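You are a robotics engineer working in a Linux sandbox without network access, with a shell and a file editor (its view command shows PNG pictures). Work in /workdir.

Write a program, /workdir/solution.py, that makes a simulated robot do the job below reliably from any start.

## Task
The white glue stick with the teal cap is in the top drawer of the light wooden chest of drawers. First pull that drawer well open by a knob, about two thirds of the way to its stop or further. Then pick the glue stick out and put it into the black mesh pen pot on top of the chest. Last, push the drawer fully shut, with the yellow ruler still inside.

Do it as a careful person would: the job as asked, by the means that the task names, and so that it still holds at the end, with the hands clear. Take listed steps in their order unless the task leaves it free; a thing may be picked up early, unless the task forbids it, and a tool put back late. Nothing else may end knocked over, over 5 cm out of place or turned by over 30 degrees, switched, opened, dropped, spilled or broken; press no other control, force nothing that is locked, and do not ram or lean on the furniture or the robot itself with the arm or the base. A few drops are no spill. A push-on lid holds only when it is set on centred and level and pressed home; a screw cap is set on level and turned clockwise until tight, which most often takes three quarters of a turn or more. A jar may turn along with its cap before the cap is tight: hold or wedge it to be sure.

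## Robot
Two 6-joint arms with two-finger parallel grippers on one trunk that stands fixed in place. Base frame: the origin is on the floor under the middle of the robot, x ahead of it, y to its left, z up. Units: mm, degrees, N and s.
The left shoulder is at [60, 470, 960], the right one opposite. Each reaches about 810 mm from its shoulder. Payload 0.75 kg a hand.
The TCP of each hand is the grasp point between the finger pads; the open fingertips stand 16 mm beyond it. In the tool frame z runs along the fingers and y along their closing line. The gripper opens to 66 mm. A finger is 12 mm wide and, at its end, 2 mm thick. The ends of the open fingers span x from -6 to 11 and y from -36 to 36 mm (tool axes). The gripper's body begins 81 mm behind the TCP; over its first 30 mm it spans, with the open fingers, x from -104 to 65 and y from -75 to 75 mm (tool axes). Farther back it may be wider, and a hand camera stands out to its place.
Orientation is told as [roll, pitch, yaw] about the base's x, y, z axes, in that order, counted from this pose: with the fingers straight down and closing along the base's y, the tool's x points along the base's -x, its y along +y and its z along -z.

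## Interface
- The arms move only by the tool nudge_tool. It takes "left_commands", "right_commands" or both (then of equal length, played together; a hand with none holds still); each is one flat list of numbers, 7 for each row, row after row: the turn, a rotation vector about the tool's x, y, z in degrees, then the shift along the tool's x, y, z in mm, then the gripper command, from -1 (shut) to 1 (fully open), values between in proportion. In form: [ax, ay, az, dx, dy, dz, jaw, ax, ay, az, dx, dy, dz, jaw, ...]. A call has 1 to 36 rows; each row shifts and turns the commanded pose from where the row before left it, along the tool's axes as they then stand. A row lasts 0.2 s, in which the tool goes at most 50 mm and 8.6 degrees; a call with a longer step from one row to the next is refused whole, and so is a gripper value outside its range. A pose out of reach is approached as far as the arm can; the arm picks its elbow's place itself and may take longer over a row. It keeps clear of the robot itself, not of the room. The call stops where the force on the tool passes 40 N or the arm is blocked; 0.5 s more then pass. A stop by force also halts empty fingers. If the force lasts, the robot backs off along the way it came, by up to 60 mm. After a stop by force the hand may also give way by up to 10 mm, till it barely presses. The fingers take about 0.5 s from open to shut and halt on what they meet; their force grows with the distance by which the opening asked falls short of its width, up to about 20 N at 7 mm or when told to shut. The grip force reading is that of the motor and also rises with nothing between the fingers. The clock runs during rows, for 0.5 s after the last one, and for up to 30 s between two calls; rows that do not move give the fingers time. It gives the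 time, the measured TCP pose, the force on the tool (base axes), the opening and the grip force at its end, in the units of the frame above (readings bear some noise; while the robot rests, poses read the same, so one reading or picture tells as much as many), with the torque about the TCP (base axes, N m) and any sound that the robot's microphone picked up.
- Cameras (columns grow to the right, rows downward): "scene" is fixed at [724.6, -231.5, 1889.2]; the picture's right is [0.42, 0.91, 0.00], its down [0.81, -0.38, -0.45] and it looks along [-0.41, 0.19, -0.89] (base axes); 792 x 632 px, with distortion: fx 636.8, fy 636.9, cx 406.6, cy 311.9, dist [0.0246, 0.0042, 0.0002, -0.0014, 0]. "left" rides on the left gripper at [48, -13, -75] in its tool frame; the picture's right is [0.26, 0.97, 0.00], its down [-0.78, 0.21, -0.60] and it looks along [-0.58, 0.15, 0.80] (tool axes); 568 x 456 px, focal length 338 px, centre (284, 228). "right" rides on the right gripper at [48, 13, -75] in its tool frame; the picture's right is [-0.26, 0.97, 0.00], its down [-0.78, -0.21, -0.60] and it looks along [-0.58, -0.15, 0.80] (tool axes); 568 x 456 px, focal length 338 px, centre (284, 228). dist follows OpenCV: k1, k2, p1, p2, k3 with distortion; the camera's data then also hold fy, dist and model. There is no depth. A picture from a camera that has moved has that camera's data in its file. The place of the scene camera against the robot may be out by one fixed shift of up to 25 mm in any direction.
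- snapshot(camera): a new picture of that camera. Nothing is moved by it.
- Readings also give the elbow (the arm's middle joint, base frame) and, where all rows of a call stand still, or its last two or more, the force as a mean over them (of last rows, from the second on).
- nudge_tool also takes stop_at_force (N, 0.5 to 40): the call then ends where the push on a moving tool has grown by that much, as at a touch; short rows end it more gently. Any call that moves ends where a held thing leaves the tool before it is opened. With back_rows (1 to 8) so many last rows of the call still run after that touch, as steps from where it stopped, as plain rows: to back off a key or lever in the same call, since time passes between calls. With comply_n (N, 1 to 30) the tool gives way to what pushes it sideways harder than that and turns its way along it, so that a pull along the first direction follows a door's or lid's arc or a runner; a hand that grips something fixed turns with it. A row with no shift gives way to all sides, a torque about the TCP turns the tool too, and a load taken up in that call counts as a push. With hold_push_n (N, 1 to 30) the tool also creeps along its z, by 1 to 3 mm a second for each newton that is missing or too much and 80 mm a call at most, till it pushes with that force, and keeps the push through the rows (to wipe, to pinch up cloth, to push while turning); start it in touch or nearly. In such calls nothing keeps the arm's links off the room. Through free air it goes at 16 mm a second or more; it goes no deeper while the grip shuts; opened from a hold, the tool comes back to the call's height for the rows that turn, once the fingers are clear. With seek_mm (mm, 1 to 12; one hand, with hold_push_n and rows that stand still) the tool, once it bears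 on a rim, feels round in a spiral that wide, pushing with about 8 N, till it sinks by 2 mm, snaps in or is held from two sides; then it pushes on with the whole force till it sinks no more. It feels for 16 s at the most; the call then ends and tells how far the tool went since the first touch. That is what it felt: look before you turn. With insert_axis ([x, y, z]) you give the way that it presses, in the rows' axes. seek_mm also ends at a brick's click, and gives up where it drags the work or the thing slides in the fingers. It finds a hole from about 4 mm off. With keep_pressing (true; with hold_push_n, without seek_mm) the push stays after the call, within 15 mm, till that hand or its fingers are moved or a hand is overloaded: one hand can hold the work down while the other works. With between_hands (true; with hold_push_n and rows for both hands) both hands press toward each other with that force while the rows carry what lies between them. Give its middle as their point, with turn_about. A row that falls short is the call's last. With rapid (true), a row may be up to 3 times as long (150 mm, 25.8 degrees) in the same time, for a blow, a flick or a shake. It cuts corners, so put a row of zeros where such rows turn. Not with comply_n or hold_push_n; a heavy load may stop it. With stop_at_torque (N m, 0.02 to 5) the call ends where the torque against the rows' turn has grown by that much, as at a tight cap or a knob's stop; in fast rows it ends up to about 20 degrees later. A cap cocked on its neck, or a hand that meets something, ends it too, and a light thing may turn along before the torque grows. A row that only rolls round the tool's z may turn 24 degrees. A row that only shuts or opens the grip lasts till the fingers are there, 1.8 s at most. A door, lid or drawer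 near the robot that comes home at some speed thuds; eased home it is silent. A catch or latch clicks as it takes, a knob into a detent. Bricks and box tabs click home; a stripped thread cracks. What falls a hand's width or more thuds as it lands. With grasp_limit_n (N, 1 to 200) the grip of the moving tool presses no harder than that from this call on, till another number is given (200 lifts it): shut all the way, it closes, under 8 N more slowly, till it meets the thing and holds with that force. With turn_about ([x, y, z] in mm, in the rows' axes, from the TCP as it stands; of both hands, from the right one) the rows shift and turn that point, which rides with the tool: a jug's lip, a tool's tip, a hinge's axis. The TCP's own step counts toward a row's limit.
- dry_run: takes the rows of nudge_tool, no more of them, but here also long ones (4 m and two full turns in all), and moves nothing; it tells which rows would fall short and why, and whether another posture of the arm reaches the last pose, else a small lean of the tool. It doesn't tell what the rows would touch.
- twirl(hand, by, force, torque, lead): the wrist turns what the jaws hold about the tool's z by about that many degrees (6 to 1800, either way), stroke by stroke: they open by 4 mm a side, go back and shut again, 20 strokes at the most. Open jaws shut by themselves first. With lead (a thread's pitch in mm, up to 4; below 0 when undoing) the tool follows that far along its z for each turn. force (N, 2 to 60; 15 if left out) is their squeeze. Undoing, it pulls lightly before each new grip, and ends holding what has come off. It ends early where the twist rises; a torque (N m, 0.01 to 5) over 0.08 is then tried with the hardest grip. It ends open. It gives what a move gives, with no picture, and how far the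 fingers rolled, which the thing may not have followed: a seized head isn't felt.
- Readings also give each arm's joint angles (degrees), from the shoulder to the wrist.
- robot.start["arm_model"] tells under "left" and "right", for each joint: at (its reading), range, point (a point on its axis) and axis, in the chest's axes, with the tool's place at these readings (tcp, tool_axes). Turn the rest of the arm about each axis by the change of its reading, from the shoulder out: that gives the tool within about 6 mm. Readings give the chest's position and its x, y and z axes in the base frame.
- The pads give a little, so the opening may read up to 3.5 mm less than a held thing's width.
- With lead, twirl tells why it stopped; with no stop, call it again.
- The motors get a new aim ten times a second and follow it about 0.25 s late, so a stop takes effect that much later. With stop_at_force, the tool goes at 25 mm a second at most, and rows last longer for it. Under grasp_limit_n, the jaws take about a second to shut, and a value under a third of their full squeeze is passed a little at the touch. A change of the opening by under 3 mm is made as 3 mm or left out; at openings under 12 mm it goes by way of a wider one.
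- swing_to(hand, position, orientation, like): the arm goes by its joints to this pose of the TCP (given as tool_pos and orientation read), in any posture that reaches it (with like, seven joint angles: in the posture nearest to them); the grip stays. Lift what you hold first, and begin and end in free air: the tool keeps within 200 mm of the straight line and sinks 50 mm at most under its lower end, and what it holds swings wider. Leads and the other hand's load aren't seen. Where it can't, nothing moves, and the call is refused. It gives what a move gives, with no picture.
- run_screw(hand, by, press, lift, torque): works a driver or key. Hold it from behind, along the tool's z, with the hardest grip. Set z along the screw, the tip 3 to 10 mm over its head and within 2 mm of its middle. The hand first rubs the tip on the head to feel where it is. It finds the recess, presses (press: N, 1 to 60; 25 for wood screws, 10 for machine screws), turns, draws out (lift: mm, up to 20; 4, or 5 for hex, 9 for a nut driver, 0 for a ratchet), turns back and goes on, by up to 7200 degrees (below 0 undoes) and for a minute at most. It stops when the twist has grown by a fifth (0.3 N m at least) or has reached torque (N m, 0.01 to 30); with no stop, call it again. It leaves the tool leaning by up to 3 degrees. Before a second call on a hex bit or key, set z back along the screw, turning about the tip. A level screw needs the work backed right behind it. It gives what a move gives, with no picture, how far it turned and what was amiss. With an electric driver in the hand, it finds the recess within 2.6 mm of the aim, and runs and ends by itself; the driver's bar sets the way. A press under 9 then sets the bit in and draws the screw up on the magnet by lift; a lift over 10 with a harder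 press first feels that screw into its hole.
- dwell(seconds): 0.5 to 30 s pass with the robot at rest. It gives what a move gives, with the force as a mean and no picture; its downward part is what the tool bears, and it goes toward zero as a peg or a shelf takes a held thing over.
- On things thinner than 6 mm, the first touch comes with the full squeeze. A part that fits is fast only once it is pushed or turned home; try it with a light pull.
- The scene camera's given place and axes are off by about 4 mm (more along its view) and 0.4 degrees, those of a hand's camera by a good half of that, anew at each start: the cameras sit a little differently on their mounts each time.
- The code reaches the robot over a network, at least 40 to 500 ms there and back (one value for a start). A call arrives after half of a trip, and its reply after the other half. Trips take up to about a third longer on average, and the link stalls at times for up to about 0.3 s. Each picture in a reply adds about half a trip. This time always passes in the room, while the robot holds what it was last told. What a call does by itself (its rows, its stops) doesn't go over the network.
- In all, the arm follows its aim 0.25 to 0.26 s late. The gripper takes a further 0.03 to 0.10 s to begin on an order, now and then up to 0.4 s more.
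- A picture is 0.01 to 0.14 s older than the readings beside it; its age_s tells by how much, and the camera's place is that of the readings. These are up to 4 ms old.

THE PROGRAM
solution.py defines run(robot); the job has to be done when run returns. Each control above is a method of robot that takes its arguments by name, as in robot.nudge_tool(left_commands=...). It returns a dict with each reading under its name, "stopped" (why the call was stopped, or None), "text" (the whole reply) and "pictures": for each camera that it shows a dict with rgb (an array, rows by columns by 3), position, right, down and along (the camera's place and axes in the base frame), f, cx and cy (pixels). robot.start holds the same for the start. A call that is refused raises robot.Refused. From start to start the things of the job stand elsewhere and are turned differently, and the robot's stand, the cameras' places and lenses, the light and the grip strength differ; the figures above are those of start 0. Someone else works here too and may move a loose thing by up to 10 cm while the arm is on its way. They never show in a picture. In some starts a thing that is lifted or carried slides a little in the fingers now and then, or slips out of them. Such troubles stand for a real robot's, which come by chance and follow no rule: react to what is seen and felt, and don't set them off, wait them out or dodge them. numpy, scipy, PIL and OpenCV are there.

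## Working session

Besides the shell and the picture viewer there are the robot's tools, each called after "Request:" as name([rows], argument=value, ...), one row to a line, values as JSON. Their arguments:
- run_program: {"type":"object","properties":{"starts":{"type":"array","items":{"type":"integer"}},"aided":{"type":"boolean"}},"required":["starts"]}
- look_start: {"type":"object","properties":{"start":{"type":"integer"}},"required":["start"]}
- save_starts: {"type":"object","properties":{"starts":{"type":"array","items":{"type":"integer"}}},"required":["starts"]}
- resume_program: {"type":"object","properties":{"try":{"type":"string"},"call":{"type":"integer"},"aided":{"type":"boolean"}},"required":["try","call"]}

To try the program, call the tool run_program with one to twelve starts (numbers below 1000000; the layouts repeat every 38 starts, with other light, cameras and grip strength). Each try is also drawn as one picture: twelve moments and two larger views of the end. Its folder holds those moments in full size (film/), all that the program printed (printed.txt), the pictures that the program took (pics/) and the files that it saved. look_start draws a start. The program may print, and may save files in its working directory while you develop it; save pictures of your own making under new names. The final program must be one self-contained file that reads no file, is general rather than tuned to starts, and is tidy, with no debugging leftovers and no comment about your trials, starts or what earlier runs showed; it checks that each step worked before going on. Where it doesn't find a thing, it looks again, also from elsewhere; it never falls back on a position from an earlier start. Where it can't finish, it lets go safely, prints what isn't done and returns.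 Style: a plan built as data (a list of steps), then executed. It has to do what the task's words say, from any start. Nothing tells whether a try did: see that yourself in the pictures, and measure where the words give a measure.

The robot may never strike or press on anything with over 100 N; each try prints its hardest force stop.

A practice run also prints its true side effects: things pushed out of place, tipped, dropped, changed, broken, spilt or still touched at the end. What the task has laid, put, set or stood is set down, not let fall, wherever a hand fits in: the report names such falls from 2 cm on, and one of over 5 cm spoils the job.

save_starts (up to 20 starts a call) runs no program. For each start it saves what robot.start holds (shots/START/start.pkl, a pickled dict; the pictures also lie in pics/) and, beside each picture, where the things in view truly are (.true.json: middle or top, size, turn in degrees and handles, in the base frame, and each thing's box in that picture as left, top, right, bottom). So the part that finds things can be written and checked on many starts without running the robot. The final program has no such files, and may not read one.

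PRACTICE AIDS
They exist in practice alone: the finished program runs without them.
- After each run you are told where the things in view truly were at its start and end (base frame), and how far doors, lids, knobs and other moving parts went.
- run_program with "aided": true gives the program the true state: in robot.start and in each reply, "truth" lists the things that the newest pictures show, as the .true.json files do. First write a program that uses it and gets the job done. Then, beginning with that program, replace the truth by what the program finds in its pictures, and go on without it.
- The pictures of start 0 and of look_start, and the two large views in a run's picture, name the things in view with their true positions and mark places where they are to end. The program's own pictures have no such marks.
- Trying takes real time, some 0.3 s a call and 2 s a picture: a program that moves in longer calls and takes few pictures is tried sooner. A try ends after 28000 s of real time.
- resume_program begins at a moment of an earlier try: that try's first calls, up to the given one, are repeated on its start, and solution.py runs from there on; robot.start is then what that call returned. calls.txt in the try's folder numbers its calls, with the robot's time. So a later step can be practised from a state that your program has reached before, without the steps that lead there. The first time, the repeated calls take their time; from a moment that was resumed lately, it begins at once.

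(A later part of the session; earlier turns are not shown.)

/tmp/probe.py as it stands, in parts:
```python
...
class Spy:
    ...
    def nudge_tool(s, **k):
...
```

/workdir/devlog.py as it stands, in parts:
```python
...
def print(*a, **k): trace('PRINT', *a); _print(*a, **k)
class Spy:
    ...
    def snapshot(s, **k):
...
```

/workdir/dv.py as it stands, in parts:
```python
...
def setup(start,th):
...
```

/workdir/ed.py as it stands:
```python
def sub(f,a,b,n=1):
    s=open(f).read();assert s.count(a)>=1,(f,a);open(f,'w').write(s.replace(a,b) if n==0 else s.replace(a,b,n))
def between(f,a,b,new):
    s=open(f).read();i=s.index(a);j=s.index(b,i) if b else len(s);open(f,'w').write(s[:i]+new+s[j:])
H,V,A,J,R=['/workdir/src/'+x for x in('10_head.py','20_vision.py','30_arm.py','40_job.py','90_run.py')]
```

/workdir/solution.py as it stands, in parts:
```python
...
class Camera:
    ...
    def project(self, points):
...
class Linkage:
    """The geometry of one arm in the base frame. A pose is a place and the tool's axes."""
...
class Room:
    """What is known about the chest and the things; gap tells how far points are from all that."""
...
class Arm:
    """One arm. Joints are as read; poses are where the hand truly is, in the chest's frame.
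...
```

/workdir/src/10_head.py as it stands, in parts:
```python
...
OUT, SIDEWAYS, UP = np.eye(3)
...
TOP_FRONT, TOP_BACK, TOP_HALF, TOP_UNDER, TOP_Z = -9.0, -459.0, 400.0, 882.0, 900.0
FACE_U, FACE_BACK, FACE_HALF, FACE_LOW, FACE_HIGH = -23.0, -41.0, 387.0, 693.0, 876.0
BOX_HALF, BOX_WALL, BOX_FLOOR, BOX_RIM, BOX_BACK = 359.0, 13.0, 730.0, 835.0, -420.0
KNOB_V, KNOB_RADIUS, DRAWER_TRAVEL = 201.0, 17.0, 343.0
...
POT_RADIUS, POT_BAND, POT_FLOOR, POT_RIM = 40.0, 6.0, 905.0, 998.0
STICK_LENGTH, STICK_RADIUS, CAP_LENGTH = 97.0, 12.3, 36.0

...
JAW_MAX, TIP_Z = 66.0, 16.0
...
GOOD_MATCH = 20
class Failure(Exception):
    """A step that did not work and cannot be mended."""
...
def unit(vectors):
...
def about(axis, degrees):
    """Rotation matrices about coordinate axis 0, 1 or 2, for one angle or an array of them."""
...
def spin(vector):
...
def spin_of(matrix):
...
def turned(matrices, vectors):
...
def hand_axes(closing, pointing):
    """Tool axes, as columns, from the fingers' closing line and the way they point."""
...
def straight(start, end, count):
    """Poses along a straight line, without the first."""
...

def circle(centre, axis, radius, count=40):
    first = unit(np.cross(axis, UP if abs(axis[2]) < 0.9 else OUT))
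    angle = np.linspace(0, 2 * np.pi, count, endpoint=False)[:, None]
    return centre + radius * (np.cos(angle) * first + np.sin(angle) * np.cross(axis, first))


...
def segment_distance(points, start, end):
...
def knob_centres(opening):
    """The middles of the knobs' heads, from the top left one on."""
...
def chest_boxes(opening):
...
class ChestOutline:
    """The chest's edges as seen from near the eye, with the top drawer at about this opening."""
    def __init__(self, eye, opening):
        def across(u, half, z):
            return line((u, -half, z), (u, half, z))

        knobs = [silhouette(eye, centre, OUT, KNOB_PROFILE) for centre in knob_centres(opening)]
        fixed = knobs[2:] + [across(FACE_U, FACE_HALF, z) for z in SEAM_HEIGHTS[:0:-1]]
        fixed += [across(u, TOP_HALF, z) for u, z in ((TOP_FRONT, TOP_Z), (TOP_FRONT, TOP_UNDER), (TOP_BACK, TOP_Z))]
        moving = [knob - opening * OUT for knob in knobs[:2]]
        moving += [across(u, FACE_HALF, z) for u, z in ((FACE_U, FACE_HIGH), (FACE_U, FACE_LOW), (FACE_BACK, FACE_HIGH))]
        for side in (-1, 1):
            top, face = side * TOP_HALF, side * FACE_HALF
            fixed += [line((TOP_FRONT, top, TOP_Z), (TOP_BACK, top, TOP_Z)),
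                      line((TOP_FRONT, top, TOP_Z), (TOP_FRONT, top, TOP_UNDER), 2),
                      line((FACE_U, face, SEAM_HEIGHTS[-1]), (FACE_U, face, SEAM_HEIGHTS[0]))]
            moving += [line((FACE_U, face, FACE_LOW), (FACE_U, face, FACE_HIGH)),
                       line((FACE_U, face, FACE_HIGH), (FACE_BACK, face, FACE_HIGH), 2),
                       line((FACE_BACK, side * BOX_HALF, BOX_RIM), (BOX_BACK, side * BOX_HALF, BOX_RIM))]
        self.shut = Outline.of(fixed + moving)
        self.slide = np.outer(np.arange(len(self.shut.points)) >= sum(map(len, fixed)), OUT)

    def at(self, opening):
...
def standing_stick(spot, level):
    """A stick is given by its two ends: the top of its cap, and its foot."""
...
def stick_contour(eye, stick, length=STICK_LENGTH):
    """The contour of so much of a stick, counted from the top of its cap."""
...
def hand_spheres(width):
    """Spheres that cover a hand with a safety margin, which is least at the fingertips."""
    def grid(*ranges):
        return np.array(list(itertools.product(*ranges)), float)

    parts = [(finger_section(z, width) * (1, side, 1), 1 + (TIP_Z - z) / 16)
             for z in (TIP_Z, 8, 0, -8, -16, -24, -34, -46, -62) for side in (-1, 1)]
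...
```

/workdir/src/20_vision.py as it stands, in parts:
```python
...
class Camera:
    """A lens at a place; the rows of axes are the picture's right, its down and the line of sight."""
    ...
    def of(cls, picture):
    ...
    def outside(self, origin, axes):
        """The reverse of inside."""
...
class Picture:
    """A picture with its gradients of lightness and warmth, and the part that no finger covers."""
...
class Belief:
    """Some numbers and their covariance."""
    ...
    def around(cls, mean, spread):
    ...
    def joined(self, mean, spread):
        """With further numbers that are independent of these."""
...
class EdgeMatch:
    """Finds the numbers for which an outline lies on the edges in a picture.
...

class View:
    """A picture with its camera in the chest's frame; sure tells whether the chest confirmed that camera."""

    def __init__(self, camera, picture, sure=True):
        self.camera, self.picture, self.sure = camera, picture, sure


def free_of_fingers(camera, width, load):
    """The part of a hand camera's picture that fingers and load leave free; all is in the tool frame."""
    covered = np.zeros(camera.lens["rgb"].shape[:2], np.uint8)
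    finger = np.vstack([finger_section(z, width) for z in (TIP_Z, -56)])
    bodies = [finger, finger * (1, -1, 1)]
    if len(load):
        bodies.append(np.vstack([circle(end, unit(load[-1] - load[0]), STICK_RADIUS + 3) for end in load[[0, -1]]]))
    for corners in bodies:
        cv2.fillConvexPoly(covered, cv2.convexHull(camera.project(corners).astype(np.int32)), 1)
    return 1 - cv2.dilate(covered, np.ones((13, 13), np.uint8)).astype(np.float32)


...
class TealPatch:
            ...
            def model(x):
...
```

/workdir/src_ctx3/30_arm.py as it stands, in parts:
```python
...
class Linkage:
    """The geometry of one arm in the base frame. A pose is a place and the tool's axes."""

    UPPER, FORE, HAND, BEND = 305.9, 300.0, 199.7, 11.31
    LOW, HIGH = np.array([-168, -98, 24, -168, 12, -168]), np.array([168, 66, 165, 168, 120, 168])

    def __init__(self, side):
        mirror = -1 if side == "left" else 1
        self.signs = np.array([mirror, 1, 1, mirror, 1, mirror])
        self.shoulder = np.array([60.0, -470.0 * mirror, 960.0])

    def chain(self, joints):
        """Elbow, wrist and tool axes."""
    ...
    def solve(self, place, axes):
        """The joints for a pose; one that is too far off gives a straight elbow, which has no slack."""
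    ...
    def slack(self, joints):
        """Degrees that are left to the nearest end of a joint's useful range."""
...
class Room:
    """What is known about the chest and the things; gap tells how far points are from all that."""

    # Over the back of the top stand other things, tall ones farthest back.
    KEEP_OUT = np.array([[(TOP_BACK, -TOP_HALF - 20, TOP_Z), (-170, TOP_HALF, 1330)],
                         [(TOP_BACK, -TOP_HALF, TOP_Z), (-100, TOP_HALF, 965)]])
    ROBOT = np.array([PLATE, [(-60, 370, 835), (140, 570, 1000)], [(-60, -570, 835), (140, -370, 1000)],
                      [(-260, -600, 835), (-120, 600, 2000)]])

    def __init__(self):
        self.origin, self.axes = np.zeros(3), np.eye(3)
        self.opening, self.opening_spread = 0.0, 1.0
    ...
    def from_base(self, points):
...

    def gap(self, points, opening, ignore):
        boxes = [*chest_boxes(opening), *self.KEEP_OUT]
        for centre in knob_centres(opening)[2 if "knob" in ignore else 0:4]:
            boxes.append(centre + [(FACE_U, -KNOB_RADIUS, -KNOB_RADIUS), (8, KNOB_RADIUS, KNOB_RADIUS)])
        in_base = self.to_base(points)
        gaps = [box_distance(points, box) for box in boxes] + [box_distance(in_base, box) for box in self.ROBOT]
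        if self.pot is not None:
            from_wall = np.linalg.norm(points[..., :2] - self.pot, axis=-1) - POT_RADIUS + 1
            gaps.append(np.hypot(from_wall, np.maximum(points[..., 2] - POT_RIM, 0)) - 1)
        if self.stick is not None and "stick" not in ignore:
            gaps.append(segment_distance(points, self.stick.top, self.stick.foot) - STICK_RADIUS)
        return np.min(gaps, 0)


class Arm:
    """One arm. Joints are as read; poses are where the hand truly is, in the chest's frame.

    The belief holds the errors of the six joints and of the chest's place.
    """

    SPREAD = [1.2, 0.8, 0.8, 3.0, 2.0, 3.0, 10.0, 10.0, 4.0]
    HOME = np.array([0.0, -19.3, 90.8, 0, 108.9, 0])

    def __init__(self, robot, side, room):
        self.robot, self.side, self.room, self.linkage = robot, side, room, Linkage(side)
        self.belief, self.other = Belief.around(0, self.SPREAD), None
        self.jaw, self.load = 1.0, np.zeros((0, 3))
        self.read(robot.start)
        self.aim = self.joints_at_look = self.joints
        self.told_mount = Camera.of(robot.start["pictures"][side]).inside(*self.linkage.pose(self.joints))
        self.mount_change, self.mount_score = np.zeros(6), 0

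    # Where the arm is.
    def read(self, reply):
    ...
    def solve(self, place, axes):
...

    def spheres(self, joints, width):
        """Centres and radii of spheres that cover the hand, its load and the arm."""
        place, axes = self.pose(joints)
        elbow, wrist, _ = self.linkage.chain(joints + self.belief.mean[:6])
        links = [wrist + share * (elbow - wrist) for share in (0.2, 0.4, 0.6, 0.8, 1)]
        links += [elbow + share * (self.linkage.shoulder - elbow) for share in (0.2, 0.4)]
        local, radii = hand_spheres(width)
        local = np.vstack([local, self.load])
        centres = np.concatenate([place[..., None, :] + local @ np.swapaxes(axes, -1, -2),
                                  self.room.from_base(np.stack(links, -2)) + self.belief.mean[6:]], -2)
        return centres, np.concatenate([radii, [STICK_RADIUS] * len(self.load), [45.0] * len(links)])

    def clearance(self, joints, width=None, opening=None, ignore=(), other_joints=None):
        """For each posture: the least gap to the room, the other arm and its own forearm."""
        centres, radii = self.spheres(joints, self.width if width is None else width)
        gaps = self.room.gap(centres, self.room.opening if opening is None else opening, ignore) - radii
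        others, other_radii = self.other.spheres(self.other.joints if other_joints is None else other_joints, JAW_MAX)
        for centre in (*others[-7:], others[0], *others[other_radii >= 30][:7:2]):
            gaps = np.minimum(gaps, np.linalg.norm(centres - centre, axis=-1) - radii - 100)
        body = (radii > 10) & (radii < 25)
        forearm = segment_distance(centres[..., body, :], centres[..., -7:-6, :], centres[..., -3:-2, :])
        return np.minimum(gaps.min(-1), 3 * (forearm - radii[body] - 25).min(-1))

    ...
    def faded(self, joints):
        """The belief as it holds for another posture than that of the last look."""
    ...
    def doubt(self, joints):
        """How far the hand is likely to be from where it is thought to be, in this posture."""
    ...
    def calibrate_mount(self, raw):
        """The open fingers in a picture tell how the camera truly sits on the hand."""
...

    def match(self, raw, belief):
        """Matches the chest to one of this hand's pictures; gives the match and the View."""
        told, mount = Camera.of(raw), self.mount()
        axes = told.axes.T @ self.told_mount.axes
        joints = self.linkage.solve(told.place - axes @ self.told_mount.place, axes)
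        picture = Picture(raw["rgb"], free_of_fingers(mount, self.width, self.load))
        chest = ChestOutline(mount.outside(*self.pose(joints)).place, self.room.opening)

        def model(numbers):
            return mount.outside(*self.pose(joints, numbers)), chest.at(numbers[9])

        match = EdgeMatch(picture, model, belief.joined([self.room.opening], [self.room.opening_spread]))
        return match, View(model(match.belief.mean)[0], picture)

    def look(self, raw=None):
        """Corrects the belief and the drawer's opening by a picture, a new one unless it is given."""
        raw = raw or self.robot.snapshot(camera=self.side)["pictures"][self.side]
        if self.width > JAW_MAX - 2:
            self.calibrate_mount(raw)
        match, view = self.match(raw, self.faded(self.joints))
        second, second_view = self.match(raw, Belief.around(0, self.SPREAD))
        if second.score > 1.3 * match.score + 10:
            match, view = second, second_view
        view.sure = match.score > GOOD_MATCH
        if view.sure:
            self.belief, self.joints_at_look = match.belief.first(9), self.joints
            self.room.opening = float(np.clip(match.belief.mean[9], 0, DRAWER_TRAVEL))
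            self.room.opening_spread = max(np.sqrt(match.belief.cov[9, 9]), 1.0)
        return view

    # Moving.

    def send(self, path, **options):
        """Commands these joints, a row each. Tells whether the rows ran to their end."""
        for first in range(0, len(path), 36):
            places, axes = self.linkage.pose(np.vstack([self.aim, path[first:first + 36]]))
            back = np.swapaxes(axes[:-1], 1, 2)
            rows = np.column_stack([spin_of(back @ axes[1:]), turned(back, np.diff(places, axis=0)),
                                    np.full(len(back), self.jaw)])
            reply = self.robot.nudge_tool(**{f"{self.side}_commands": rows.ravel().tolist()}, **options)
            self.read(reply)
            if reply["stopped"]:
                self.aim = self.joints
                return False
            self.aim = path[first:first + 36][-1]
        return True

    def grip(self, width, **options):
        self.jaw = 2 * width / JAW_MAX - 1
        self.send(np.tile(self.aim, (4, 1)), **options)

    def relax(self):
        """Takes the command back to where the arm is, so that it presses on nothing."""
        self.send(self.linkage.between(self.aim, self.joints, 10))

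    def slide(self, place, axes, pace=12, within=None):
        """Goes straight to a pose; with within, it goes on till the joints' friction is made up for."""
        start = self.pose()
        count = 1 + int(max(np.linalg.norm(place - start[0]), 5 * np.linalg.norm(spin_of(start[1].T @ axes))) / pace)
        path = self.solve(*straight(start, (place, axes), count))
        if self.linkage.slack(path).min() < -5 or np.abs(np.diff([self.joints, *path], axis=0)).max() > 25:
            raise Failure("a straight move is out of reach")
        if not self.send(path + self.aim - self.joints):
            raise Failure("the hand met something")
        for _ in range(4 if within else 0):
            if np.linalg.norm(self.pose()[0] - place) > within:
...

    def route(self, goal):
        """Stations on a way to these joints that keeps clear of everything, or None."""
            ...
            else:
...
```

```bash
cd /workdir; python3 - <<'E'
from ed import *
sub(H,"97.0, 12.3, 36.0","97.0, 12.2, 38.0")
sub(H,'''def circle(centre''','''def combinations(*ranges):
    """Every choice of one number from each range, as rows."""
    return np.array(list(itertools.product(*ranges)), float)


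def circle(centre''')
sub(H,'''    def grid(*ranges):
        return np.array(list(itertools.product(*ranges)), float)

''','')
sub(H,"(grid(","(combinations(",0)
sub(V,'''    if len(load):
        bodies.append(np.vstack([circle(end, unit(load[-1] - load[0]), STICK_RADIUS + 3) for end in load[[0, -1]]]))
''','''    if load is not None:
        bodies.append(stick_contour(camera.place, load))
''')
sub(V,'''class View:
    """A picture with its camera in the chest's frame; sure tells whether the chest confirmed that camera."""

    def __init__(self, camera, picture, sure=True):
        self.camera, self.picture, self.sure = camera, picture, sure
''','''class View:
    """A picture with its camera in the chest's frame; sure tells whether the chest confirmed that camera."""

    def __init__(self, camera, picture, sure=True):
        self.camera, self.picture, self.sure = camera, picture, sure
''')
sub(A,"np.array([-168, -98, 24, -168, 12, -168]), np.array([168, 66, 165, 168, 120, 168])","np.array([-92, -98, 24, -168, 12, -168]), np.array([92, 66, 165, 168, 120, 168])")
between(A,"    # Over the back of the top stand","    ROBOT =","")
between(A,"    def gap(self","        for centre in knob_centres",'''    def note_opening(self, opening, spread):
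        self.opening, self.opening_spread = float(np.clip(opening, 0, DRAWER_TRAVEL)), max(spread, 1.0)

    def kept_clear(self, opening):
        """Boxes that the arms stay out of: other things stand on the back of the top, tall ones farthest back."""
        behind_pot = 0 if self.pot is None else self.pot[0] - POT_RADIUS - 10
        boxes = [[(TOP_BACK, -TOP_HALF - 20, TOP_Z), (min(-160, behind_pot), TOP_HALF, 1330)],
                 [(TOP_BACK, -TOP_HALF, TOP_Z), (-100, TOP_HALF, 965)]]
        if self.stick is None:
            boxes.append([(BOX_BACK, -BOX_HALF, BOX_FLOOR), (FACE_BACK + opening, BOX_HALF, BOX_RIM)])
        return np.array(boxes)

    def gap(self, points, opening, ignore):
        boxes = [*chest_boxes(opening), *self.kept_clear(opening)]
''')
sub(A,"segment_distance(points, self.stick.top, self.stick.foot) - STICK_RADIUS","segment_distance(points, *np.linspace(*self.stick, 17)[[1, -2]]) - STICK_RADIUS")
sub(A,'''    HOME = np.array([0.0, -19.3, 90.8, 0, 108.9, 0])
''','''    HOME = np.array([0.0, -19.3, 90.8, 0, 108.9, 0])
    # How far each joint's command runs ahead before the joint's friction gives.
    PLAY = np.array([0.15, 1.0, 0.4, 0.2, 0.25, 0.15])
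''')
sub(A,"self.jaw, self.load = 1.0, np.zeros((0, 3))","self.jaw, self.load, self.strain = 1.0, None, np.zeros(6)")
sub(A,"    def spheres(self, joints, width):","    def spheres(self, joints, width, ignore=()):")
sub(A,"        local = np.vstack([local, self.load])\n","        load = [] if self.load is None or \"load\" in ignore else list(np.linspace(*self.load, 9)[1:-1])\n        local = np.vstack([local, *load])\n")
sub(A,"[STICK_RADIUS] * len(self.load)","[STICK_RADIUS] * len(load)")
sub(A,"self.spheres(joints, self.width if width is None else width)","self.spheres(joints, self.width if width is None else width, ignore)")
sub(A,"body = (radii > 10) & (radii < 25)","body = (radii > STICK_RADIUS) & (radii < 25)")
between(A,"    def match(self, raw, belief):","    # Moving.",'''    def look(self, raw=None):
        """Corrects the belief and the drawer's opening by a picture, a new one unless it is given."""
        raw = raw or self.robot.snapshot(camera=self.side)["pictures"][self.side]
        if self.width > JAW_MAX - 2:
            self.calibrate_mount(raw)
        match, fresh = self.match(raw, self.faded(self.joints)), self.match(raw, Belief.around(0, self.SPREAD))
        if fresh.score > 1.3 * match.score + 10:
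            match = fresh
        sure = match.score > GOOD_MATCH
        if sure:
            self.belief, self.joints_at_look = match.belief.first(9), self.joints
            self.room.note_opening(match.belief.mean[9], np.sqrt(match.belief.cov[9, 9]))
        return View(match.model(np.append(self.belief.mean, 0))[0], match.picture, sure)

    def match(self, raw, belief):
        """Matches the chest to one of this hand's pictures."""
        told, mount = Camera.of(raw), self.mount()
        axes = told.axes.T @ self.told_mount.axes
        joints = self.linkage.solve(told.place - axes @ self.told_mount.place, axes)
        chest = ChestOutline(mount.outside(*self.pose(joints)).place, self.room.opening)
        return EdgeMatch(Picture(raw["rgb"], free_of_fingers(mount, self.width, self.load)),
                         lambda numbers: (mount.outside(*self.pose(joints, numbers)), chest.at(numbers[9])),
                         belief.joined([self.room.opening], [self.room.opening_spread]))

''')
between(A,"    def send(self, path","    def grip(self",'''    def send(self, path, **options):
        """Commands these joints, a row each. Tells whether the rows ran to their end."""
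        for first in range(0, len(path), 36):
            aims = np.vstack([self.aim, path[first:first + 36]])
            places, axes = self.linkage.pose(aims)
            back = np.swapaxes(axes[:-1], 1, 2)
            rows = np.column_stack([spin_of(back @ axes[1:]), turned(back, np.diff(places, axis=0)),
                                    np.full(len(back), self.jaw)])
            reply = self.robot.nudge_tool(**{f"{self.side}_commands": rows.ravel().tolist()}, **options)
            self.read(reply)
            if reply["stopped"]:
                self.aim, self.strain = self.joints, np.zeros(6)
                return False
            self.aim, self.strain = aims[-1], self.strains(aims, 1)[-1]
        return True

    def strains(self, path, gain):
        """How much of each joint's play is taken up along a path whose steps count gain times."""
        return np.array(list(itertools.accumulate(
            gain * np.diff(path, axis=0), lambda strain, step: np.clip(strain + step, -self.PLAY, self.PLAY),
            initial=self.strain)))[1:]

''')
between(A,"    def slide(self","    def route(self",'''    def slide(self, place, axes, pace=10, within=np.inf):
        """Goes straight to a pose, and makes up for what the joints lag till it is within so far of it."""
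        for _ in range(4):
            start = self.pose()
            length = max(np.linalg.norm(place - start[0]), 5 * np.linalg.norm(spin_of(start[1].T @ axes)))
            path = np.vstack([self.joints, self.solve(*straight(start, (place, axes), 2 + int(length / pace)))])
            if self.linkage.slack(path[1:]).min() < -4 or np.abs(np.diff(path, axis=0)).max() > 20:
                raise Failure("a straight move is out of reach")
            sag = self.aim - self.joints - self.strain
            if not self.send(path[1:] + sag + self.strains(path, self.PLAY / 0.15)):
                raise Failure("the hand met something")
            if np.linalg.norm(self.pose()[0] - place) < within:
                return
        if np.linalg.norm(self.pose()[0] - place) > within + 5:
            raise Failure("the hand did not get to its goal")

    def withdraw(self):
        """Takes the hand out of a tight place along the straight line that keeps clearest."""
        place, axes = self.pose()
        ways = combinations((0, 1, 2), (0, 1, 2), (-1, 0, 1), (-1, 0, 1)) @ [-axes[:, 2], UP, OUT / 2, SIDEWAYS / 2]
        lengths = np.arange(5, 151, 5)
        places = place + lengths[:, None] * unit(ways[np.linalg.norm(ways, axis=1) > 0.9])[:, None]
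        joints = self.solve(places, axes)
        reached = (self.linkage.slack(joints) > min(0, self.linkage.slack(self.joints) - 1)).cumprod(1)
        reached *= (np.abs(np.diff(joints, axis=1, prepend=joints[:, :1])).max(2) < 6).cumprod(1)
        gaps = self.clearance(joints)
        worth = np.minimum(gaps, 45) - np.cumsum(np.maximum(8 - gaps, 0) ** 2, 1) / 4 - lengths / 20
        if reached.any() and self.clearance(self.joints) < 40:
            self.slide(places.reshape(-1, 3)[np.where(reached, worth, -np.inf).argmax()], axes)

''')
E
cat > src/35_plans.py <<'E'
# ---------------------------------------------------------------- choosing how to hold things

KNOB_IN_HAND, STICK_IN_HAND = np.array([2.5, 0.0, 1.0]), np.array([2.5, 0.0, 4.0])
STAND_OFF, PICK_WIDTH, RELEASE_WIDTH = 80.0, 52.0, 40.0
# How far the command may have to run ahead of the soft arm before the drawer follows.
ARM_GIVE = 25.0


def backed(pose, distance):
    """A pose drawn back along the fingers."""
    return pose[0] - distance * pose[1][..., 2], pose[1]


def knob_pose(knob, opening, axes):
    return knob_centres(opening)[knob] - axes @ KNOB_IN_HAND, axes


def plan_stroke(arms, start, goal):
    """The arm, knob and tool axes that take the drawer nearest to an opening in one go, and how far that is."""
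    openings = np.linspace(start, goal, 2 + int(abs(goal - start) / 15))
    lead = np.sign(goal - start) * ARM_GIVE
    roll, lean = combinations(range(0, 360, 10), range(-55, 56, 5)).T
    closing = about(0, roll)[..., 1]
    all_axes = hand_axes(closing, spin(lean[:, None] * closing) @ -OUT)
    options = []
    for arm, knob in itertools.product(arms, (0, 1)):
        def ease(axes, opening):
            hold = knob_pose(knob, opening, axes)
            return np.min([arm.ease(backed(hold, back), JAW_MAX, opening, ["knob", "stick"]) for back in (0, STAND_OFF)], 0)

        least, left = ease(all_axes, start), np.arange(len(all_axes))
        for opening in openings[1:]:
            left = left[least[left] > 0]
            pulling = arm.linkage.slack(arm.solve(*knob_pose(knob, opening + lead, all_axes[left])))
            least[left] = np.min([least[left], ease(all_axes[left], opening), 3 + pulling], 0)
            left = left[least[left] > 0]
            if not len(left):
                break
            worth = np.minimum(least[left], 3) * 5 - np.abs(lean[left]) * 0.4
            options.append((abs(opening - start) / 2 + 40 * (opening == goal) + worth.max() - arm.doubt(arm.joints),
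                            arm, knob, all_axes[left[worth.argmax()]], opening))
    if not options:
        raise Failure("no knob can be reached")
    return max(options, key=lambda option: option[0])[1:]


def comfort(ease):
    """What so much room is worth to a plan, from 0 down; without room it is impossible."""
    return np.where(ease > 0, -0.25 * np.maximum(12 - ease, 0) ** 2, -np.inf)


def above_rim(pose):
    """A pose for letting go in the pot, raised till the stick is clear of the rim."""
    return pose[0] + (POT_RIM - POT_FLOOR + 22) * UP, pose[1]


def plan_release(arm, load, pot):
    """The best pose for letting a load go in the pot, nearly upright and just above its floor, and its worth."""
    heading, lean, fall = combinations(range(0, 360, 10), range(-20, 21, 5), (4, 9, 14, 19, 28, 40)).T
    along = load[1] - load[0]
    closing = about(2, heading)[..., 1]
    tilt = lean + np.degrees(np.arctan2(-along[0], along[2]))
    axes = hand_axes(closing, spin(tilt[:, None] * closing) @ -UP)
    height = STICK_LENGTH / 2 * np.cos(np.radians(lean)) + STICK_RADIUS * np.abs(np.sin(np.radians(lean)))
    places = np.array([*pot, POT_FLOOR]) + np.outer(fall + height, UP) - axes @ load.mean(0)
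    worth = comfort(arm.linkage.slack(arm.solve(*above_rim((places, axes)))))
    worth -= 0.5 * fall + np.maximum(fall - 14, 0) + 0.02 * lean ** 2
    left = np.flatnonzero(np.isfinite(worth))
    worth[left] += comfort(arm.ease((places[left], axes[left]), RELEASE_WIDTH, ignore=["load", "stick"]))
    best = worth.argmax()
    return worth[best], (places[best], axes[best])


class Grasp:
    """A pinch across the stick, so deep below the top of its cap, with these tool axes."""

    def __init__(self, arm, depth, axes, worth):
        self.arm, self.depth, self.axes, self.worth = arm, depth, axes, worth

    def pose(self, stick):
        return stick[0] + np.multiply.outer(self.depth, unit(stick[1] - stick[0])) - self.axes @ STICK_IN_HAND, self.axes

    def load(self, stick):
        return (stick - self.pose(stick)[0]) @ self.axes


def plan_grasp(arms, stick, pot, opening):
    """The best Grasp after which the same arm can set the stick into the pot, or None."""
    along, options, best = unit(stick[1] - stick[0]), [], None
    closing = circle(np.zeros(3), along, 1, 36)
    for arm, depth, angle in itertools.product(arms, (10, 25, 50), range(-80, 81, 5)):
        axes = hand_axes(closing, spin(angle * closing) @ along)
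        place = Grasp(arm, depth, axes, 0).pose(stick)[0]
        ways = [(place, axes), backed((place, axes), 35), backed((place, axes), STAND_OFF)]
        worth = comfort(np.min([arm.ease(pose, PICK_WIDTH, opening, ["stick"]) for pose in ways], 0))
        worth -= 0.1 * depth + 0.05 * abs(angle) + 0.03 * np.abs(arm.solve(place, axes) - arm.HOME).max(1)
        options.append(Grasp(arm, depth, axes[worth.argmax()], worth.max()))
    for grasp in sorted(options, key=lambda grasp: -grasp.worth):
        least = best.worth if best else -np.inf
        if grasp.worth - 4 <= least:
            break
        grasp.worth += plan_release(grasp.arm, grasp.load(stick), pot)[0]
        if grasp.worth > least:
            best = grasp
    return best
E
cat > tp2.py <<'E'
from dv import *
S={0:(-225,-80),1:(-330,-234),2:(-252,-69),3:(-92,10),4:(-164,-171),5:(-170,-257),6:(-131,-262),7:(-128,-207),8:(-126,-220),9:(-138,-146),10:(-146,-128),11:(-166,-118),12:(-130,-331),13:(-98,-161),14:(-266,-280),15:(-276,-327),16:(-224,-232),17:(-105,-258),18:(-100,-272),19:(-83,-319),20:(-205,-297),21:(-122,-278),22:(-199,-91),23:(-136,-58),24:(-229,-106),25:(-228,-237),26:(-222,-226),27:(-244,-174),28:(-290,-167),29:(-220,-177),30:(-119,-174),31:(-220,-297),32:(-165,-175),33:(-162,-218),34:(-109,-261),35:(-266,-196),36:(-69,-157),37:(-172,-285)}
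W={1:227,2:227,21:227,8:327,9:327,16:327,22:327,34:327,36:327}
def world(i):
    s,th=load(i);room,arms=setup(s,th)
    for a in arms: a.joints=a.HOME.copy()
    room.pot=room.from_base(np.array(th['pen pot']['centre']))[:2]
    return room,arms
def show(g,room):
    if not g: return 'NONE'
    a=g.arm;p=g.pose(room.stick);w,r=plan_release(a,g.load(room.stick),room.pot);l=g.load(room.stick);foot=r[0]+r[1]@l[1];d=r[1]@unit(l[1]-l[0])
    return f"{a.side[0]} {g.worth:.0f} d{g.depth} tilt {np.degrees(np.arccos(-g.axes[2,2])):.0f}{'+' if g.axes[2,0]>0 else '-'} cl {a.clearance(a.solve(*p),PICK_WIDTH,ignore=['stick']):.0f} | rel {w:.0f} fall {foot[2]-905:.0f} lean {np.degrees(np.arccos(-d[2])):.0f} cl {a.clearance(a.solve(*r),RELEASE_WIDTH,ignore=['stick']):.0f} el {a.solve(*above_rim(r))[2]:.0f}"
if __name__=='__main__':
  for i in map(int,sys.argv[1:]):
    room,arms=world(i);out=f'{i}'
    for t in sorted({min(260,W.get(i,343)),min(325,W.get(i,343)-15*(i not in(1,2,21)))}):
        room.opening=t;room.stick=standing_stick(np.add(S[i],(t,0)),BOX_FLOOR);t0=time.time()
        g=plan_grasp(arms,room.stick,room.pot,t);out+=f'  [{t}] {show(g,room)} {time.time()-t0:.0f}s'
        if g and g.worth>-22: break
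    print(out,flush=True)
E
export OMP_NUM_THREADS=1; (python3 tp2.py $(seq 0 2 37) > v/a.txt & python3 tp2.py $(seq 1 2 37) > v/b.txt; wait); cat v/a.txt v/b.txt | sort -n
```

```text
0  [260] l -37 d10 tilt 65- cl 6 | rel -18 fall 21 lean 10 cl 9 el 61 3s  [325] l -22 d10 tilt 45- cl 9 | rel -11 fall 16 lean 10 cl 9 el 52 2s
1  [227] NONE 1s
2  [227] l -80 d25 tilt 70- cl 2 | rel -47 fall 41 lean 5 cl 12 el 101 1s
3  [260] NONE 1s  [325] NONE 1s
4  [260] l -36 d10 tilt 40- cl 9 | rel -28 fall 22 lean 15 cl 6 el 37 1s  [325] l -28 d10 tilt 45- cl 46 | rel -22 fall 21 lean 10 cl 7 el 35 2s
5  [260] l -14 d10 tilt 30- cl 19 | rel -9 fall 15 lean 5 cl 10 el 41 3s
6  [260] l -13 d10 tilt 25- cl 19 | rel -8 fall 15 lean 5 cl 10 el 37 3s
7  [260] l -22 d10 tilt 40- cl 28 | rel -17 fall 20 lean 5 cl 9 el 37 2s
8  [260] l -39 d10 tilt 45- cl 25 | rel -32 fall 22 lean 15 cl 6 el 33 2s  [312] l -35 d10 tilt 55- cl 15 | rel -28 fall 21 lean 10 cl 5 el 41 3s
9  [260] l -48 d10 tilt 60- cl 18 | rel -33 fall 21 lean 10 cl 4 el 35 2s  [312] l -41 d10 tilt 60- cl 28 | rel -33 fall 21 lean 10 cl 4 el 35 2s
10  [260] l -37 d10 tilt 65- cl 25 | rel -29 fall 19 lean 0 cl 5 el 33 1s  [325] l -34 d10 tilt 60- cl 21 | rel -26 fall 20 lean 5 cl 5 el 36 2s
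11  [260] l -27 d10 tilt 45- cl 12 | rel -22 fall 21 lean 10 cl 7 el 37 1s  [325] l -26 d10 tilt 50- cl 15 | rel -20 fall 20 lean 5 cl 8 el 34 2s
12  [260] l -73 d10 tilt 35+ cl 2 | rel -44 fall 23 lean 20 cl 4 el 33 2s  [325] l -73 d10 tilt 35+ cl 2 | rel -44 fall 23 lean 20 cl 4 el 33 2s
13  [260] l -21 d10 tilt 50- cl 13 | rel -14 fall 15 lean 5 cl 7 el 39 3s
14  [260] l -23 d10 tilt 45- cl 8 | rel -11 fall 16 lean 10 cl 9 el 50 2s  [325] l -14 d10 tilt 35+ cl 18 | rel -10 fall 15 lean 5 cl 9 el 37 3s
15  [260] NONE 1s  [325] NONE 1s
16  [260] l -14 d10 tilt 30+ cl 15 | rel -9 fall 15 lean 5 cl 10 el 40 3s
17  [260] l -24 d10 tilt 40- cl 13 | rel -18 fall 15 lean 5 cl 6 el 34 2s  [325] l -24 d10 tilt 40- cl 13 | rel -18 fall 15 lean 5 cl 6 el 34 2s
18  [260] l -26 d10 tilt 35- cl 13 | rel -19 fall 21 lean 10 cl 9 el 45 2s  [325] l -23 d10 tilt 45- cl 12 | rel -16 fall 19 lean 0 cl 10 el 42 2s
19  [260] NONE 2s  [325] NONE 2s
20  [260] l -34 d10 tilt 25- cl 8 | rel -23 fall 22 lean 15 cl 8 el 38 1s  [325] l -24 d10 tilt 30- cl 12 | rel -18 fall 21 lean 10 cl 9 el 36 1s
21  [227] l -49 d10 tilt 30- cl 8 | rel -37 fall 23 lean 20 cl 5 el 35 2s
22  [260] l -34 d10 tilt 50- cl 16 | rel -28 fall 21 lean 10 cl 7 el 32 2s  [312] l -34 d10 tilt 50- cl 14 | rel -28 fall 21 lean 10 cl 7 el 32 2s
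23  [260] NONE 0s  [325] NONE 1s
24  [260] l -39 d10 tilt 65- cl 16 | rel -31 fall 20 lean 5 cl 4 el 35 1s  [325] l -39 d10 tilt 65- cl 12 | rel -31 fall 20 lean 5 cl 4 el 35 1s
25  [260] l -16 d10 tilt 30+ cl 15 | rel -11 fall 14 lean 0 cl 8 el 44 2s
26  [260] l -18 d10 tilt 45- cl 21 | rel -11 fall 15 lean 5 cl 8 el 40 2s
27  [260] l -19 d10 tilt 45- cl 10 | rel -11 fall 15 lean 5 cl 8 el 44 2s
28  [260] r -36 d10 tilt 55- cl 9 | rel -14 fall 16 lean 10 cl 7 el 69 2s  [325] r -14 d10 tilt 30- cl 23 | rel -9 fall 15 lean 5 cl 10 el 39 6s
29  [260] l -34 d10 tilt 60- cl 23 | rel -26 fall 20 lean 5 cl 5 el 37 1s  [325] l -34 d10 tilt 60- cl 33 | rel -26 fall 20 lean 5 cl 5 el 37 1s
30  [260] l -22 d10 tilt 45- cl 29 | rel -16 fall 19 lean nan cl 10 el 37 2s
31  [260] l -42 d10 tilt 30- cl 5 | rel -25 fall 22 lean 15 cl 7 el 37 1s  [325] l -31 d10 tilt 30- cl 12 | rel -25 fall 22 lean 15 cl 7 el 37 2s
32  [260] l -33 d10 tilt 40- cl 13 | rel -28 fall 22 lean 15 cl 6 el 40 1s  [325] l -25 d10 tilt 50- cl 26 | rel -19 fall 20 lean 5 cl 8 el 35 1s
33  [260] l -15 d10 tilt 35- cl 13 | rel -10 fall 15 lean 5 cl 9 el 40 2s
34  [260] l -43 d10 tilt 40- cl 11 | rel -36 fall 32 lean 20 cl 12 el 37 2s  [312] l -31 d10 tilt 50- cl 15 | rel -24 fall 21 lean 10 cl 7 el 36 3s
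35  [260] l -26 d10 tilt 50- cl 15 | rel -19 fall 20 lean 5 cl 8 el 35 1s  [325] l -26 d10 tilt 50- cl 25 | rel -19 fall 20 lean 5 cl 8 el 35 2s
36  [260] NONE 2s  [312] NONE 2s
37  [260] l -21 d10 tilt 30- cl 16 | rel -15 fall 15 lean 5 cl 7 el 35 2s/workdir/tp2.py:12: RuntimeWarning: invalid value encountered in arccos
  return f"{a.side[0]} {g.worth:.0f} d{g.depth} tilt {np.degrees(np.arccos(-g.axes[2,2])):.0f}{'+' if g.axes[2,0]>0 else '-'} cl {a.clearance(a.solve(*p),PICK_WIDTH,ignore=['stick']):.0f} | rel {w:.0f} fall {foot[2]-905:.0f} lean {np.degrees(np.arccos(-d[2])):.0f} cl {a.clearance(a.solve(*r),RELEASE_WIDTH,ignore=['stick']):.0f} el {a.solve(*above_rim(r))[2]:.0f}"
```

```bash
cd /workdir; python3 - <<'E'
from ed import *
P='/workdir/src/35_plans.py'
sub(P,"80.0, 52.0, 40.0","80.0, 52.0, 36.0")
between(P,"def above_rim(pose):",None,'''def upright(load, heading, lean, foot):
    """Poses in which a load has its foot at a place and leans by so much; above 0, toward the hand."""
    along = load[1] - load[0]
    angle = np.degrees(np.arctan2(-along[0], along[2]))
    closing = about(2, heading)[..., 1]
    axes = hand_axes(closing, spin((angle + np.copysign(1, angle) * lean)[..., None] * closing) @ -UP)
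    return foot - axes @ load[1], axes


def plan_into_pot(arm, load, pot):
    """The best way to take a load over the pot's rim and down to just above its floor: its worth and its poses."""
    heading, lean, fall, shift = combinations(range(0, 360, 10), range(-10, 21, 5), (5, 10, 15, 22, 36), (-8, 0, 8, 16)).T
    away = upright(load, heading, lean + 30, 0)[1][..., 2] * (1, 1, 0)
    foot = np.array([*pot, POT_FLOOR]) + np.outer(fall, UP) + shift[:, None] * unit(away)
    at_rim = shift - (POT_RIM - POT_FLOOR - fall) * np.tan(np.radians(lean))
    over = np.array([*pot, POT_RIM + 25])

    def way(chosen):
        return [upright(load, heading[chosen], np.minimum(lean[chosen] + 15, 25), over),
                upright(load, heading[chosen], lean[chosen], foot[chosen])]

    worth = comfort(POT_RADIUS - 2 - STICK_RADIUS - np.maximum(np.abs(shift), np.abs(at_rim)) - 3)
    worth += comfort(arm.linkage.slack(arm.solve(*way(...)[0]))) - 0.5 * fall - np.maximum(fall - 15, 0) - 0.1 * np.abs(lean)
    left = np.flatnonzero(np.isfinite(worth))
    worth[left] += comfort(arm.ease(way(left)[1], RELEASE_WIDTH, ignore=["load", "stick"]))
    return worth.max(), way(worth.argmax())


def plan_onto_floor(arm, load, spot):
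    """The best way to stand a load on the drawer's floor: its worth and its poses."""
    heading = np.arange(0.0, 360, 10)
    way = [upright(load, heading, 0 * heading, np.array([*spot, BOX_FLOOR + height])) for height in (60, 2)]
    worth = comfort(np.min([arm.ease(pose, PICK_WIDTH, ignore=["load", "stick"]) for pose in way], 0))
    return worth.max(), [(places[worth.argmax()], axes[worth.argmax()]) for places, axes in way]


class Grasp:
    """A pinch across the stick, so deep below the top of its cap and at this angle to its axis."""

    def __init__(self, arm, depth, angle, stick):
        self.arm, self.depth = arm, depth
        along = unit(stick[1] - stick[0])
        closing = circle(np.zeros(3), along, 1, 36)
        self.axes = hand_axes(closing, spin(angle * closing) @ along)
        ease = np.min([arm.ease(backed(self.pose(stick), back), PICK_WIDTH, ignore=["stick"]) for back in (0, 35, STAND_OFF)], 0)
        worth = comfort(ease) - 0.02 * np.abs(arm.solve(*self.pose(stick)) - arm.HOME).max(1)
        self.axes, self.worth = self.axes[worth.argmax()], worth.max() - 0.1 * depth - 0.05 * abs(angle)
        self.load = (stick - self.pose(stick)[0]) @ self.axes

    def pose(self, stick):
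        return stick[0] + self.depth * unit(stick[1] - stick[0]) - self.axes @ STICK_IN_HAND, self.axes


def grasps_of(arms, stick):
    """The grasps that there is room for, from the best one down."""
    grasps = [Grasp(*choice, stick) for choice in itertools.product(arms, (13, 25, 50), range(-80, 81, 5))]
    return sorted((grasp for grasp in grasps if np.isfinite(grasp.worth)), key=lambda grasp: -grasp.worth)


def best_grasp(grasps, worth_after):
    """The grasp that is best together with what follows it, and the worth of both."""
    best, most = None, -np.inf
    for grasp in grasps:
        if grasp.worth > most and (worth := grasp.worth + worth_after(grasp)) > most:
            best, most = grasp, worth
    return best, most
''')
E
cat > tp3.py <<'E'
from tp2 import *
def show(g,room):
    if not g: return 'NONE'
    a=g.arm;p=g.pose(room.stick);l=g.load;w,(e,r)=plan_into_pot(a,l,room.pot);foot=r[0]+r[1]@l[1];d=r[1]@unit(l[1]-l[0])
    return f"{a.side[0]} {g.worth:.0f} d{g.depth} tilt {np.degrees(np.arccos(-g.axes[2,2])):.0f}{'+' if g.axes[2,0]>0 else '-'} cl {a.clearance(a.solve(*p),PICK_WIDTH,ignore=['stick']):.0f} | rel {w:.0f} fall {foot[2]-905:.0f} lean {np.degrees(np.arccos(-d[2]*.99999)):.0f} tilt {np.degrees(np.arccos(-r[1][2,2])):.0f} cl {a.clearance(a.solve(*r),RELEASE_WIDTH,ignore=['stick']):.0f} el {a.solve(*e)[2]:.0f} {a.solve(*r)[2]:.0f}"
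for i in map(int,sys.argv[1:]):
    room,arms=world(i);wide=W.get(i,343)-15*(i not in(1,2,21))
    t=min(wide,max(275,80-S[i][0]));room.opening=t;room.stick=standing_stick(np.add(S[i],(t,0)),BOX_FLOOR);t0=time.time()
    G=grasps_of(arms,room.stick);t1=time.time()
    g,w=best_grasp(G,lambda g:plan_into_pot(g.arm,g.load,room.pot)[0])
    print(f'{i} [{t}] {w:.0f}: {show(g,room)} {t1-t0:.0f}+{time.time()-t1:.0f}s; best pick',G and (G[0].arm.side,round(G[0].worth)),flush=True)
E
export OMP_NUM_THREADS=1; (python3 tp3.py $(seq 0 2 37) > v/a.txt & python3 tp3.py $(seq 1 2 37) > v/b.txt; wait); cat v/a.txt v/b.txt | sort -n
```

```text
0 [305] -25: l -12 d13 tilt 45- cl 8 | rel -14 fall 15 lean 10 tilt 35 cl 8 el 62 67 1+10s; best pick ('right', -7)
1 [227] -inf: NONE 2+0s; best pick []
2 [227] -62: r -12 d25 tilt 55- cl 8 | rel -50 fall 36 lean 10 tilt 65 cl 6 el 49 31 1+1s; best pick ('right', -12)
3 [275] -inf: NONE 1+0s; best pick ('right', -28)
4 [275] -23: l -5 d13 tilt 35- cl 12 | rel -19 fall 15 lean 5 tilt 40 cl 6 el 55 29 1+3s; best pick ('left', -3)
5 [275] -10: l -3 d13 tilt 5+ cl 30 | rel -8 fall 15 lean 0 tilt 5 cl 11 el 45 38 2+10s; best pick ('left', -2)
6 [275] -10: l -2 d13 tilt 0- cl 26 | rel -8 fall 15 lean 0 tilt 0 cl 12 el 37 36 2+12s; best pick ('left', -2)
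7 [275] -15: l -4 d13 tilt 35- cl 24 | rel -10 fall 15 lean 0 tilt 35 cl 9 el 53 36 1+4s; best pick ('left', -4)
8 [275] -26: l -5 d13 tilt 45- cl 22 | rel -20 fall 22 lean 5 tilt 50 cl 9 el 58 35 3+1s; best pick ('left', -3)
9 [275] -29: l -7 d13 tilt 60- cl 34 | rel -22 fall 22 lean 0 tilt 60 cl 8 el 56 36 2+2s; best pick ('left', -3)
10 [275] -25: l -6 d13 tilt 50- cl 25 | rel -19 fall 15 lean 0 tilt 50 cl 5 el 55 29 1+3s; best pick ('left', -4)
11 [275] -20: l -6 d13 tilt 45- cl 11 | rel -15 fall 15 lean 0 tilt 45 cl 7 el 60 40 1+3s; best pick ('left', -5)
12 [275] -52: l -29 d13 tilt 35+ cl 2 | rel -23 fall 22 lean 10 tilt 45 cl 8 el 58 37 2+0s; best pick ('left', -16)
13 [275] -13: l -4 d13 tilt 30- cl 12 | rel -9 fall 15 lean 0 tilt 30 cl 10 el 57 39 2+10s; best pick ('left', -3)
14 [328] -11: l -3 d13 tilt 10+ cl 15 | rel -8 fall 15 lean 0 tilt 10 cl 10 el 45 35 2+10s; best pick ('left', -3)
15 [328] -inf: NONE 2+0s; best pick []
16 [304] -10: l -3 d13 tilt 5- cl 14 | rel -8 fall 15 lean 0 tilt 5 cl 11 el 48 36 2+15s; best pick ('left', -2)
17 [275] -15: l -5 d13 tilt 35- cl 15 | rel -10 fall 15 lean 0 tilt 35 cl 9 el 57 37 2+3s; best pick ('left', -3)
18 [275] -14: l -5 d13 tilt 30- cl 14 | rel -9 fall 15 lean 0 tilt 30 cl 10 el 59 39 2+3s; best pick ('left', -3)
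19 [275] -inf: NONE 3+0s; best pick []
20 [285] -17: l -6 d13 tilt 20- cl 9 | rel -11 fall 15 lean 5 tilt 25 cl 9 el 56 35 1+1s; best pick ('left', -4)
21 [227] -26: l -4 d13 tilt 25- cl 12 | rel -22 fall 15 lean 10 tilt 35 cl 5 el 56 30 3+1s; best pick ('left', -2)
22 [279] -25: l -6 d13 tilt 50- cl 15 | rel -19 fall 15 lean 0 tilt 50 cl 5 el 54 30 1+5s; best pick ('left', -4)
23 [275] -inf: NONE 1+0s; best pick []
24 [309] -28: l -6 d13 tilt 55- cl 15 | rel -22 fall 22 lean 0 tilt 55 cl 8 el 52 33 1+4s; best pick ('left', -4)
25 [308] -11: l -3 d13 tilt 10- cl 13 | rel -8 fall 15 lean 0 tilt 10 cl 10 el 47 36 2+12s; best pick ('left', -3)
26 [302] -13: l -4 d13 tilt 25- cl 43 | rel -9 fall 15 lean 0 tilt 25 cl 10 el 57 38 2+7s; best pick ('left', -3)
27 [324] -13: l -4 d13 tilt 30- cl 19 | rel -9 fall 15 lean 0 tilt 30 cl 10 el 44 37 1+11s; best pick ('left', -4)
28 [328] -12: r -4 d13 tilt 15- cl 16 | rel -9 fall 15 lean 0 tilt 15 cl 10 el 38 46 2+21s; best pick ('right', -3)
29 [300] -25: l -6 d13 tilt 50- cl 25 | rel -19 fall 15 lean 0 tilt 50 cl 5 el 55 30 1+3s; best pick ('left', -3)
30 [275] -14: l -4 d13 tilt 30- cl 19 | rel -10 fall 15 lean 0 tilt 30 cl 10 el 56 33 2+6s; best pick ('left', -4)
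31 [300] -26: l -9 d13 tilt 25- cl 8 | rel -17 fall 15 lean 5 tilt 30 cl 8 el 55 30 2+1s; best pick ('left', -4)
32 [275] -20: l -5 d13 tilt 45- cl 27 | rel -15 fall 15 lean 0 tilt 45 cl 7 el 61 41 1+2s; best pick ('left', -5)
33 [275] -12: l -4 d13 tilt 20- cl 23 | rel -9 fall 10 lean 0 tilt 20 cl 8 el 49 45 2+8s; best pick ('left', -3)
34 [275] -27: l -6 d13 tilt 40- cl 15 | rel -22 fall 22 lean 5 tilt 45 cl 8 el 55 35 3+1s; best pick ('left', -3)
35 [328] -20: l -6 d13 tilt 45- cl 39 | rel -15 fall 15 lean 0 tilt 45 cl 7 el 61 41 1+4s; best pick ('left', -3)
36 [275] -inf: NONE 2+0s; best pick ('right', -24)
37 [275] -13: l -3 d13 tilt 15+ cl 16 | rel -10 fall 15 lean 5 tilt 20 cl 9 el 52 34 2+3s; best pick ('left', -2)
```

```bash
cd /workdir; cat src/[1-3]*.py > solution.py; cat >> solution.py <<'E'

import pickle
def run(robot):
    room=Room();arm=Arm(robot,'right',room);out=[]
    cam=Camera.of(robot.start['pictures']['scene'])
    arm.send(arm.linkage.between(arm.aim,arm.HOME,28))
    P=np.array([600,-420,1300.]);sight=unit(P-np.array([80,0,0])-cam.place)
    z=unit(OUT-sight*(sight@OUT));y=np.cross(z,sight)
    for roll,widths in ((0,(66,36,10)),(90,(66,)),(-90,(36,)),(160,(66,36))):
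        q=arm.solve(P,hand_axes(y,z)@about(2,roll));print(q,arm.linkage.slack(q))
        if arm.linkage.slack(q)<-6: continue
        arm.send(arm.linkage.between(arm.aim,q,28))
        for w in widths:
            arm.grip(w);r=robot.snapshot(camera='scene')['pictures']['scene']
            out.append(dict(raw=r,pose=arm.pose(),w=arm.width))
    pickle.dump(out,open('hand.pkl','wb'))
E
```

```text
(no output)
```

Request:
run_program(starts=[8], aided=true)

```text
start 8: the program ran to its end; ended at 4 s after 1 calls; force stops 0; side effects: none; picture: runs/014_start8/film.png
truly, at the start (base frame, mm): top chest drawer middle [782.0, 75.0, 767.0], slid to 0.0 (shut 0.0, open 343.0); pen pot middle [657.0, 76.0, 949.0], turned 110.0 degrees; desk fan vanes middle [666.0, 270.0, 1165.0], turned to 0.0 degrees (shut 0.0, open 180.0)
truly, at the end (base frame, mm): top chest drawer middle [782.0, 75.0, 767.0], slid to 0.0 (shut 0.0, open 343.0); pen pot middle [657.0, 76.0, 949.0], turned 110.0 degrees; desk fan vanes middle [666.0, 270.0, 1165.0], turned to 0.0 degrees (shut 0.0, open 180.0)
truly, parts that move: top chest drawer slides from 0 (shut) to 343 (open) mm: 0 at the start, 0 to 0 on the way, 0 at the end; desk fan vanes turns from 0 (shut) to 180 (open) degrees: 0 at the start, 0 to 0 on the way, 0 at the end
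[  6.88973562  -2.95375316  87.81036263 -63.90206863   4.84238127
  23.35542072] -7.157618733128984
[  6.88973562  -2.95375316  87.81036263 -63.90206863   4.84238127
 113.35542072] -7.157618733128984
[  6.88973562  -2.95375316  87.81036263 -63.90206863   4.84238127
 -66.64457928] -7.157618733128984
[   6.88973562   -2.95375316   87.81036263  -63.90206863    4.84238127
 -176.64457928] -8.644579276628235
```

```bash
cd /workdir; sed -i 's/P=np.array(\[600,-420,1300.\])/P=np.array([520,-330,1200.])/; s/if arm.linkage.slack(q)<-6: continue/q[5]=np.clip(q[5],-170,170)/' solution.py; cat > t41.py <<'E'
from dv import *
s,th=load(8);cam=Camera.of(s['pictures']['scene']);print(cam.place,cam.axes)
lk=Linkage('right')
for P in([520,-330,1200.],[560,-250,1250.],[560,-200,1150.],[480,-250,1300.]):
    P=np.array(P);sight=unit(P-np.array([80,0,0])-cam.place);z=unit(OUT-sight*(sight@OUT));y=np.cross(z,sight)
    print(P,lk.solve(P,hand_axes(y,z)),cam.project(P))
E
python3 t41.py
```

```text
[ 462.5  120.2 1939.9] [[-1.   0.3 -0. ]
 [ 0.3  1.  -0.2]
 [-0.  -0.2 -1. ]]
[ 520. -330. 1200.] [  28.7  -10.7  112.5 -107.6   31.1   79.8] [221.2   0.8]
[ 560. -250. 1250.] [ 36.    2.2  90.  -95.   35.5  67.1] [184.5  64.9]
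[ 560. -200. 1150.] [  41.8   11.5   97.1 -111.3   45.2   95.9] [222.7 159. ]
[ 480. -250. 1300.] [ 45.9  -7.2  87.7 -76.3  50.1  43.8] [265.8  12.7]
```

```bash
cd /workdir; sed -i 's/P=np.array(\[520,-330,1200.\])/P=np.array([520,-80,1250.])/' solution.py; sed -i 's/for P in.*/for P in([520,-80,1250.],):/' t41.py; python3 t41.py
```

```text
[ 462.5  120.2 1939.9] [[-1.   0.3 -0. ]
 [ 0.3  1.  -0.2]
 [-0.  -0.2 -1. ]]
[ 520.  -80. 1250.] [ 56.4  23.3  58.3 -82.5  57.6  62.7] [277.1 239.2]
```

Request:
run_program(starts=[5], aided=true)

```text
start 5: the program ran to its end; ended at 36 s after 19 calls; force stops 0; side effects: none; picture: runs/015_start5/film.png
truly, at the start (base frame, mm): top chest drawer middle [853.0, 217.0, 767.0], slid to 0.0 (shut 0.0, open 343.0); pen pot middle [597.0, 339.0, 949.0], turned 162.0 degrees
truly, at the end (base frame, mm): top chest drawer middle [853.0, 217.0, 767.0], slid to 0.0 (shut 0.0, open 343.0); pen pot middle [597.0, 339.0, 949.0], turned 162.0 degrees
truly, parts that move: top chest drawer slides from 0 (shut) to 343 (open) mm: 0 at the start, 0 to 0 on the way, 0 at the end
[ 56.13592077  33.15783179  30.91122532 -59.88109808  72.39655962
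  42.65837013] 6.911225317976573
[ 56.13592077  33.15783179  30.91122532 -59.88109808  72.39655962
 132.65837013] 6.911225317976573
[ 56.13592077  33.15783179  30.91122532 -59.88109808  72.39655962
 -47.34162987] 6.911225317976573
[  56.13592077   33.15783179   30.91122532  -59.88109808   72.39655962
 -157.34162987] 6.911225317976573
```

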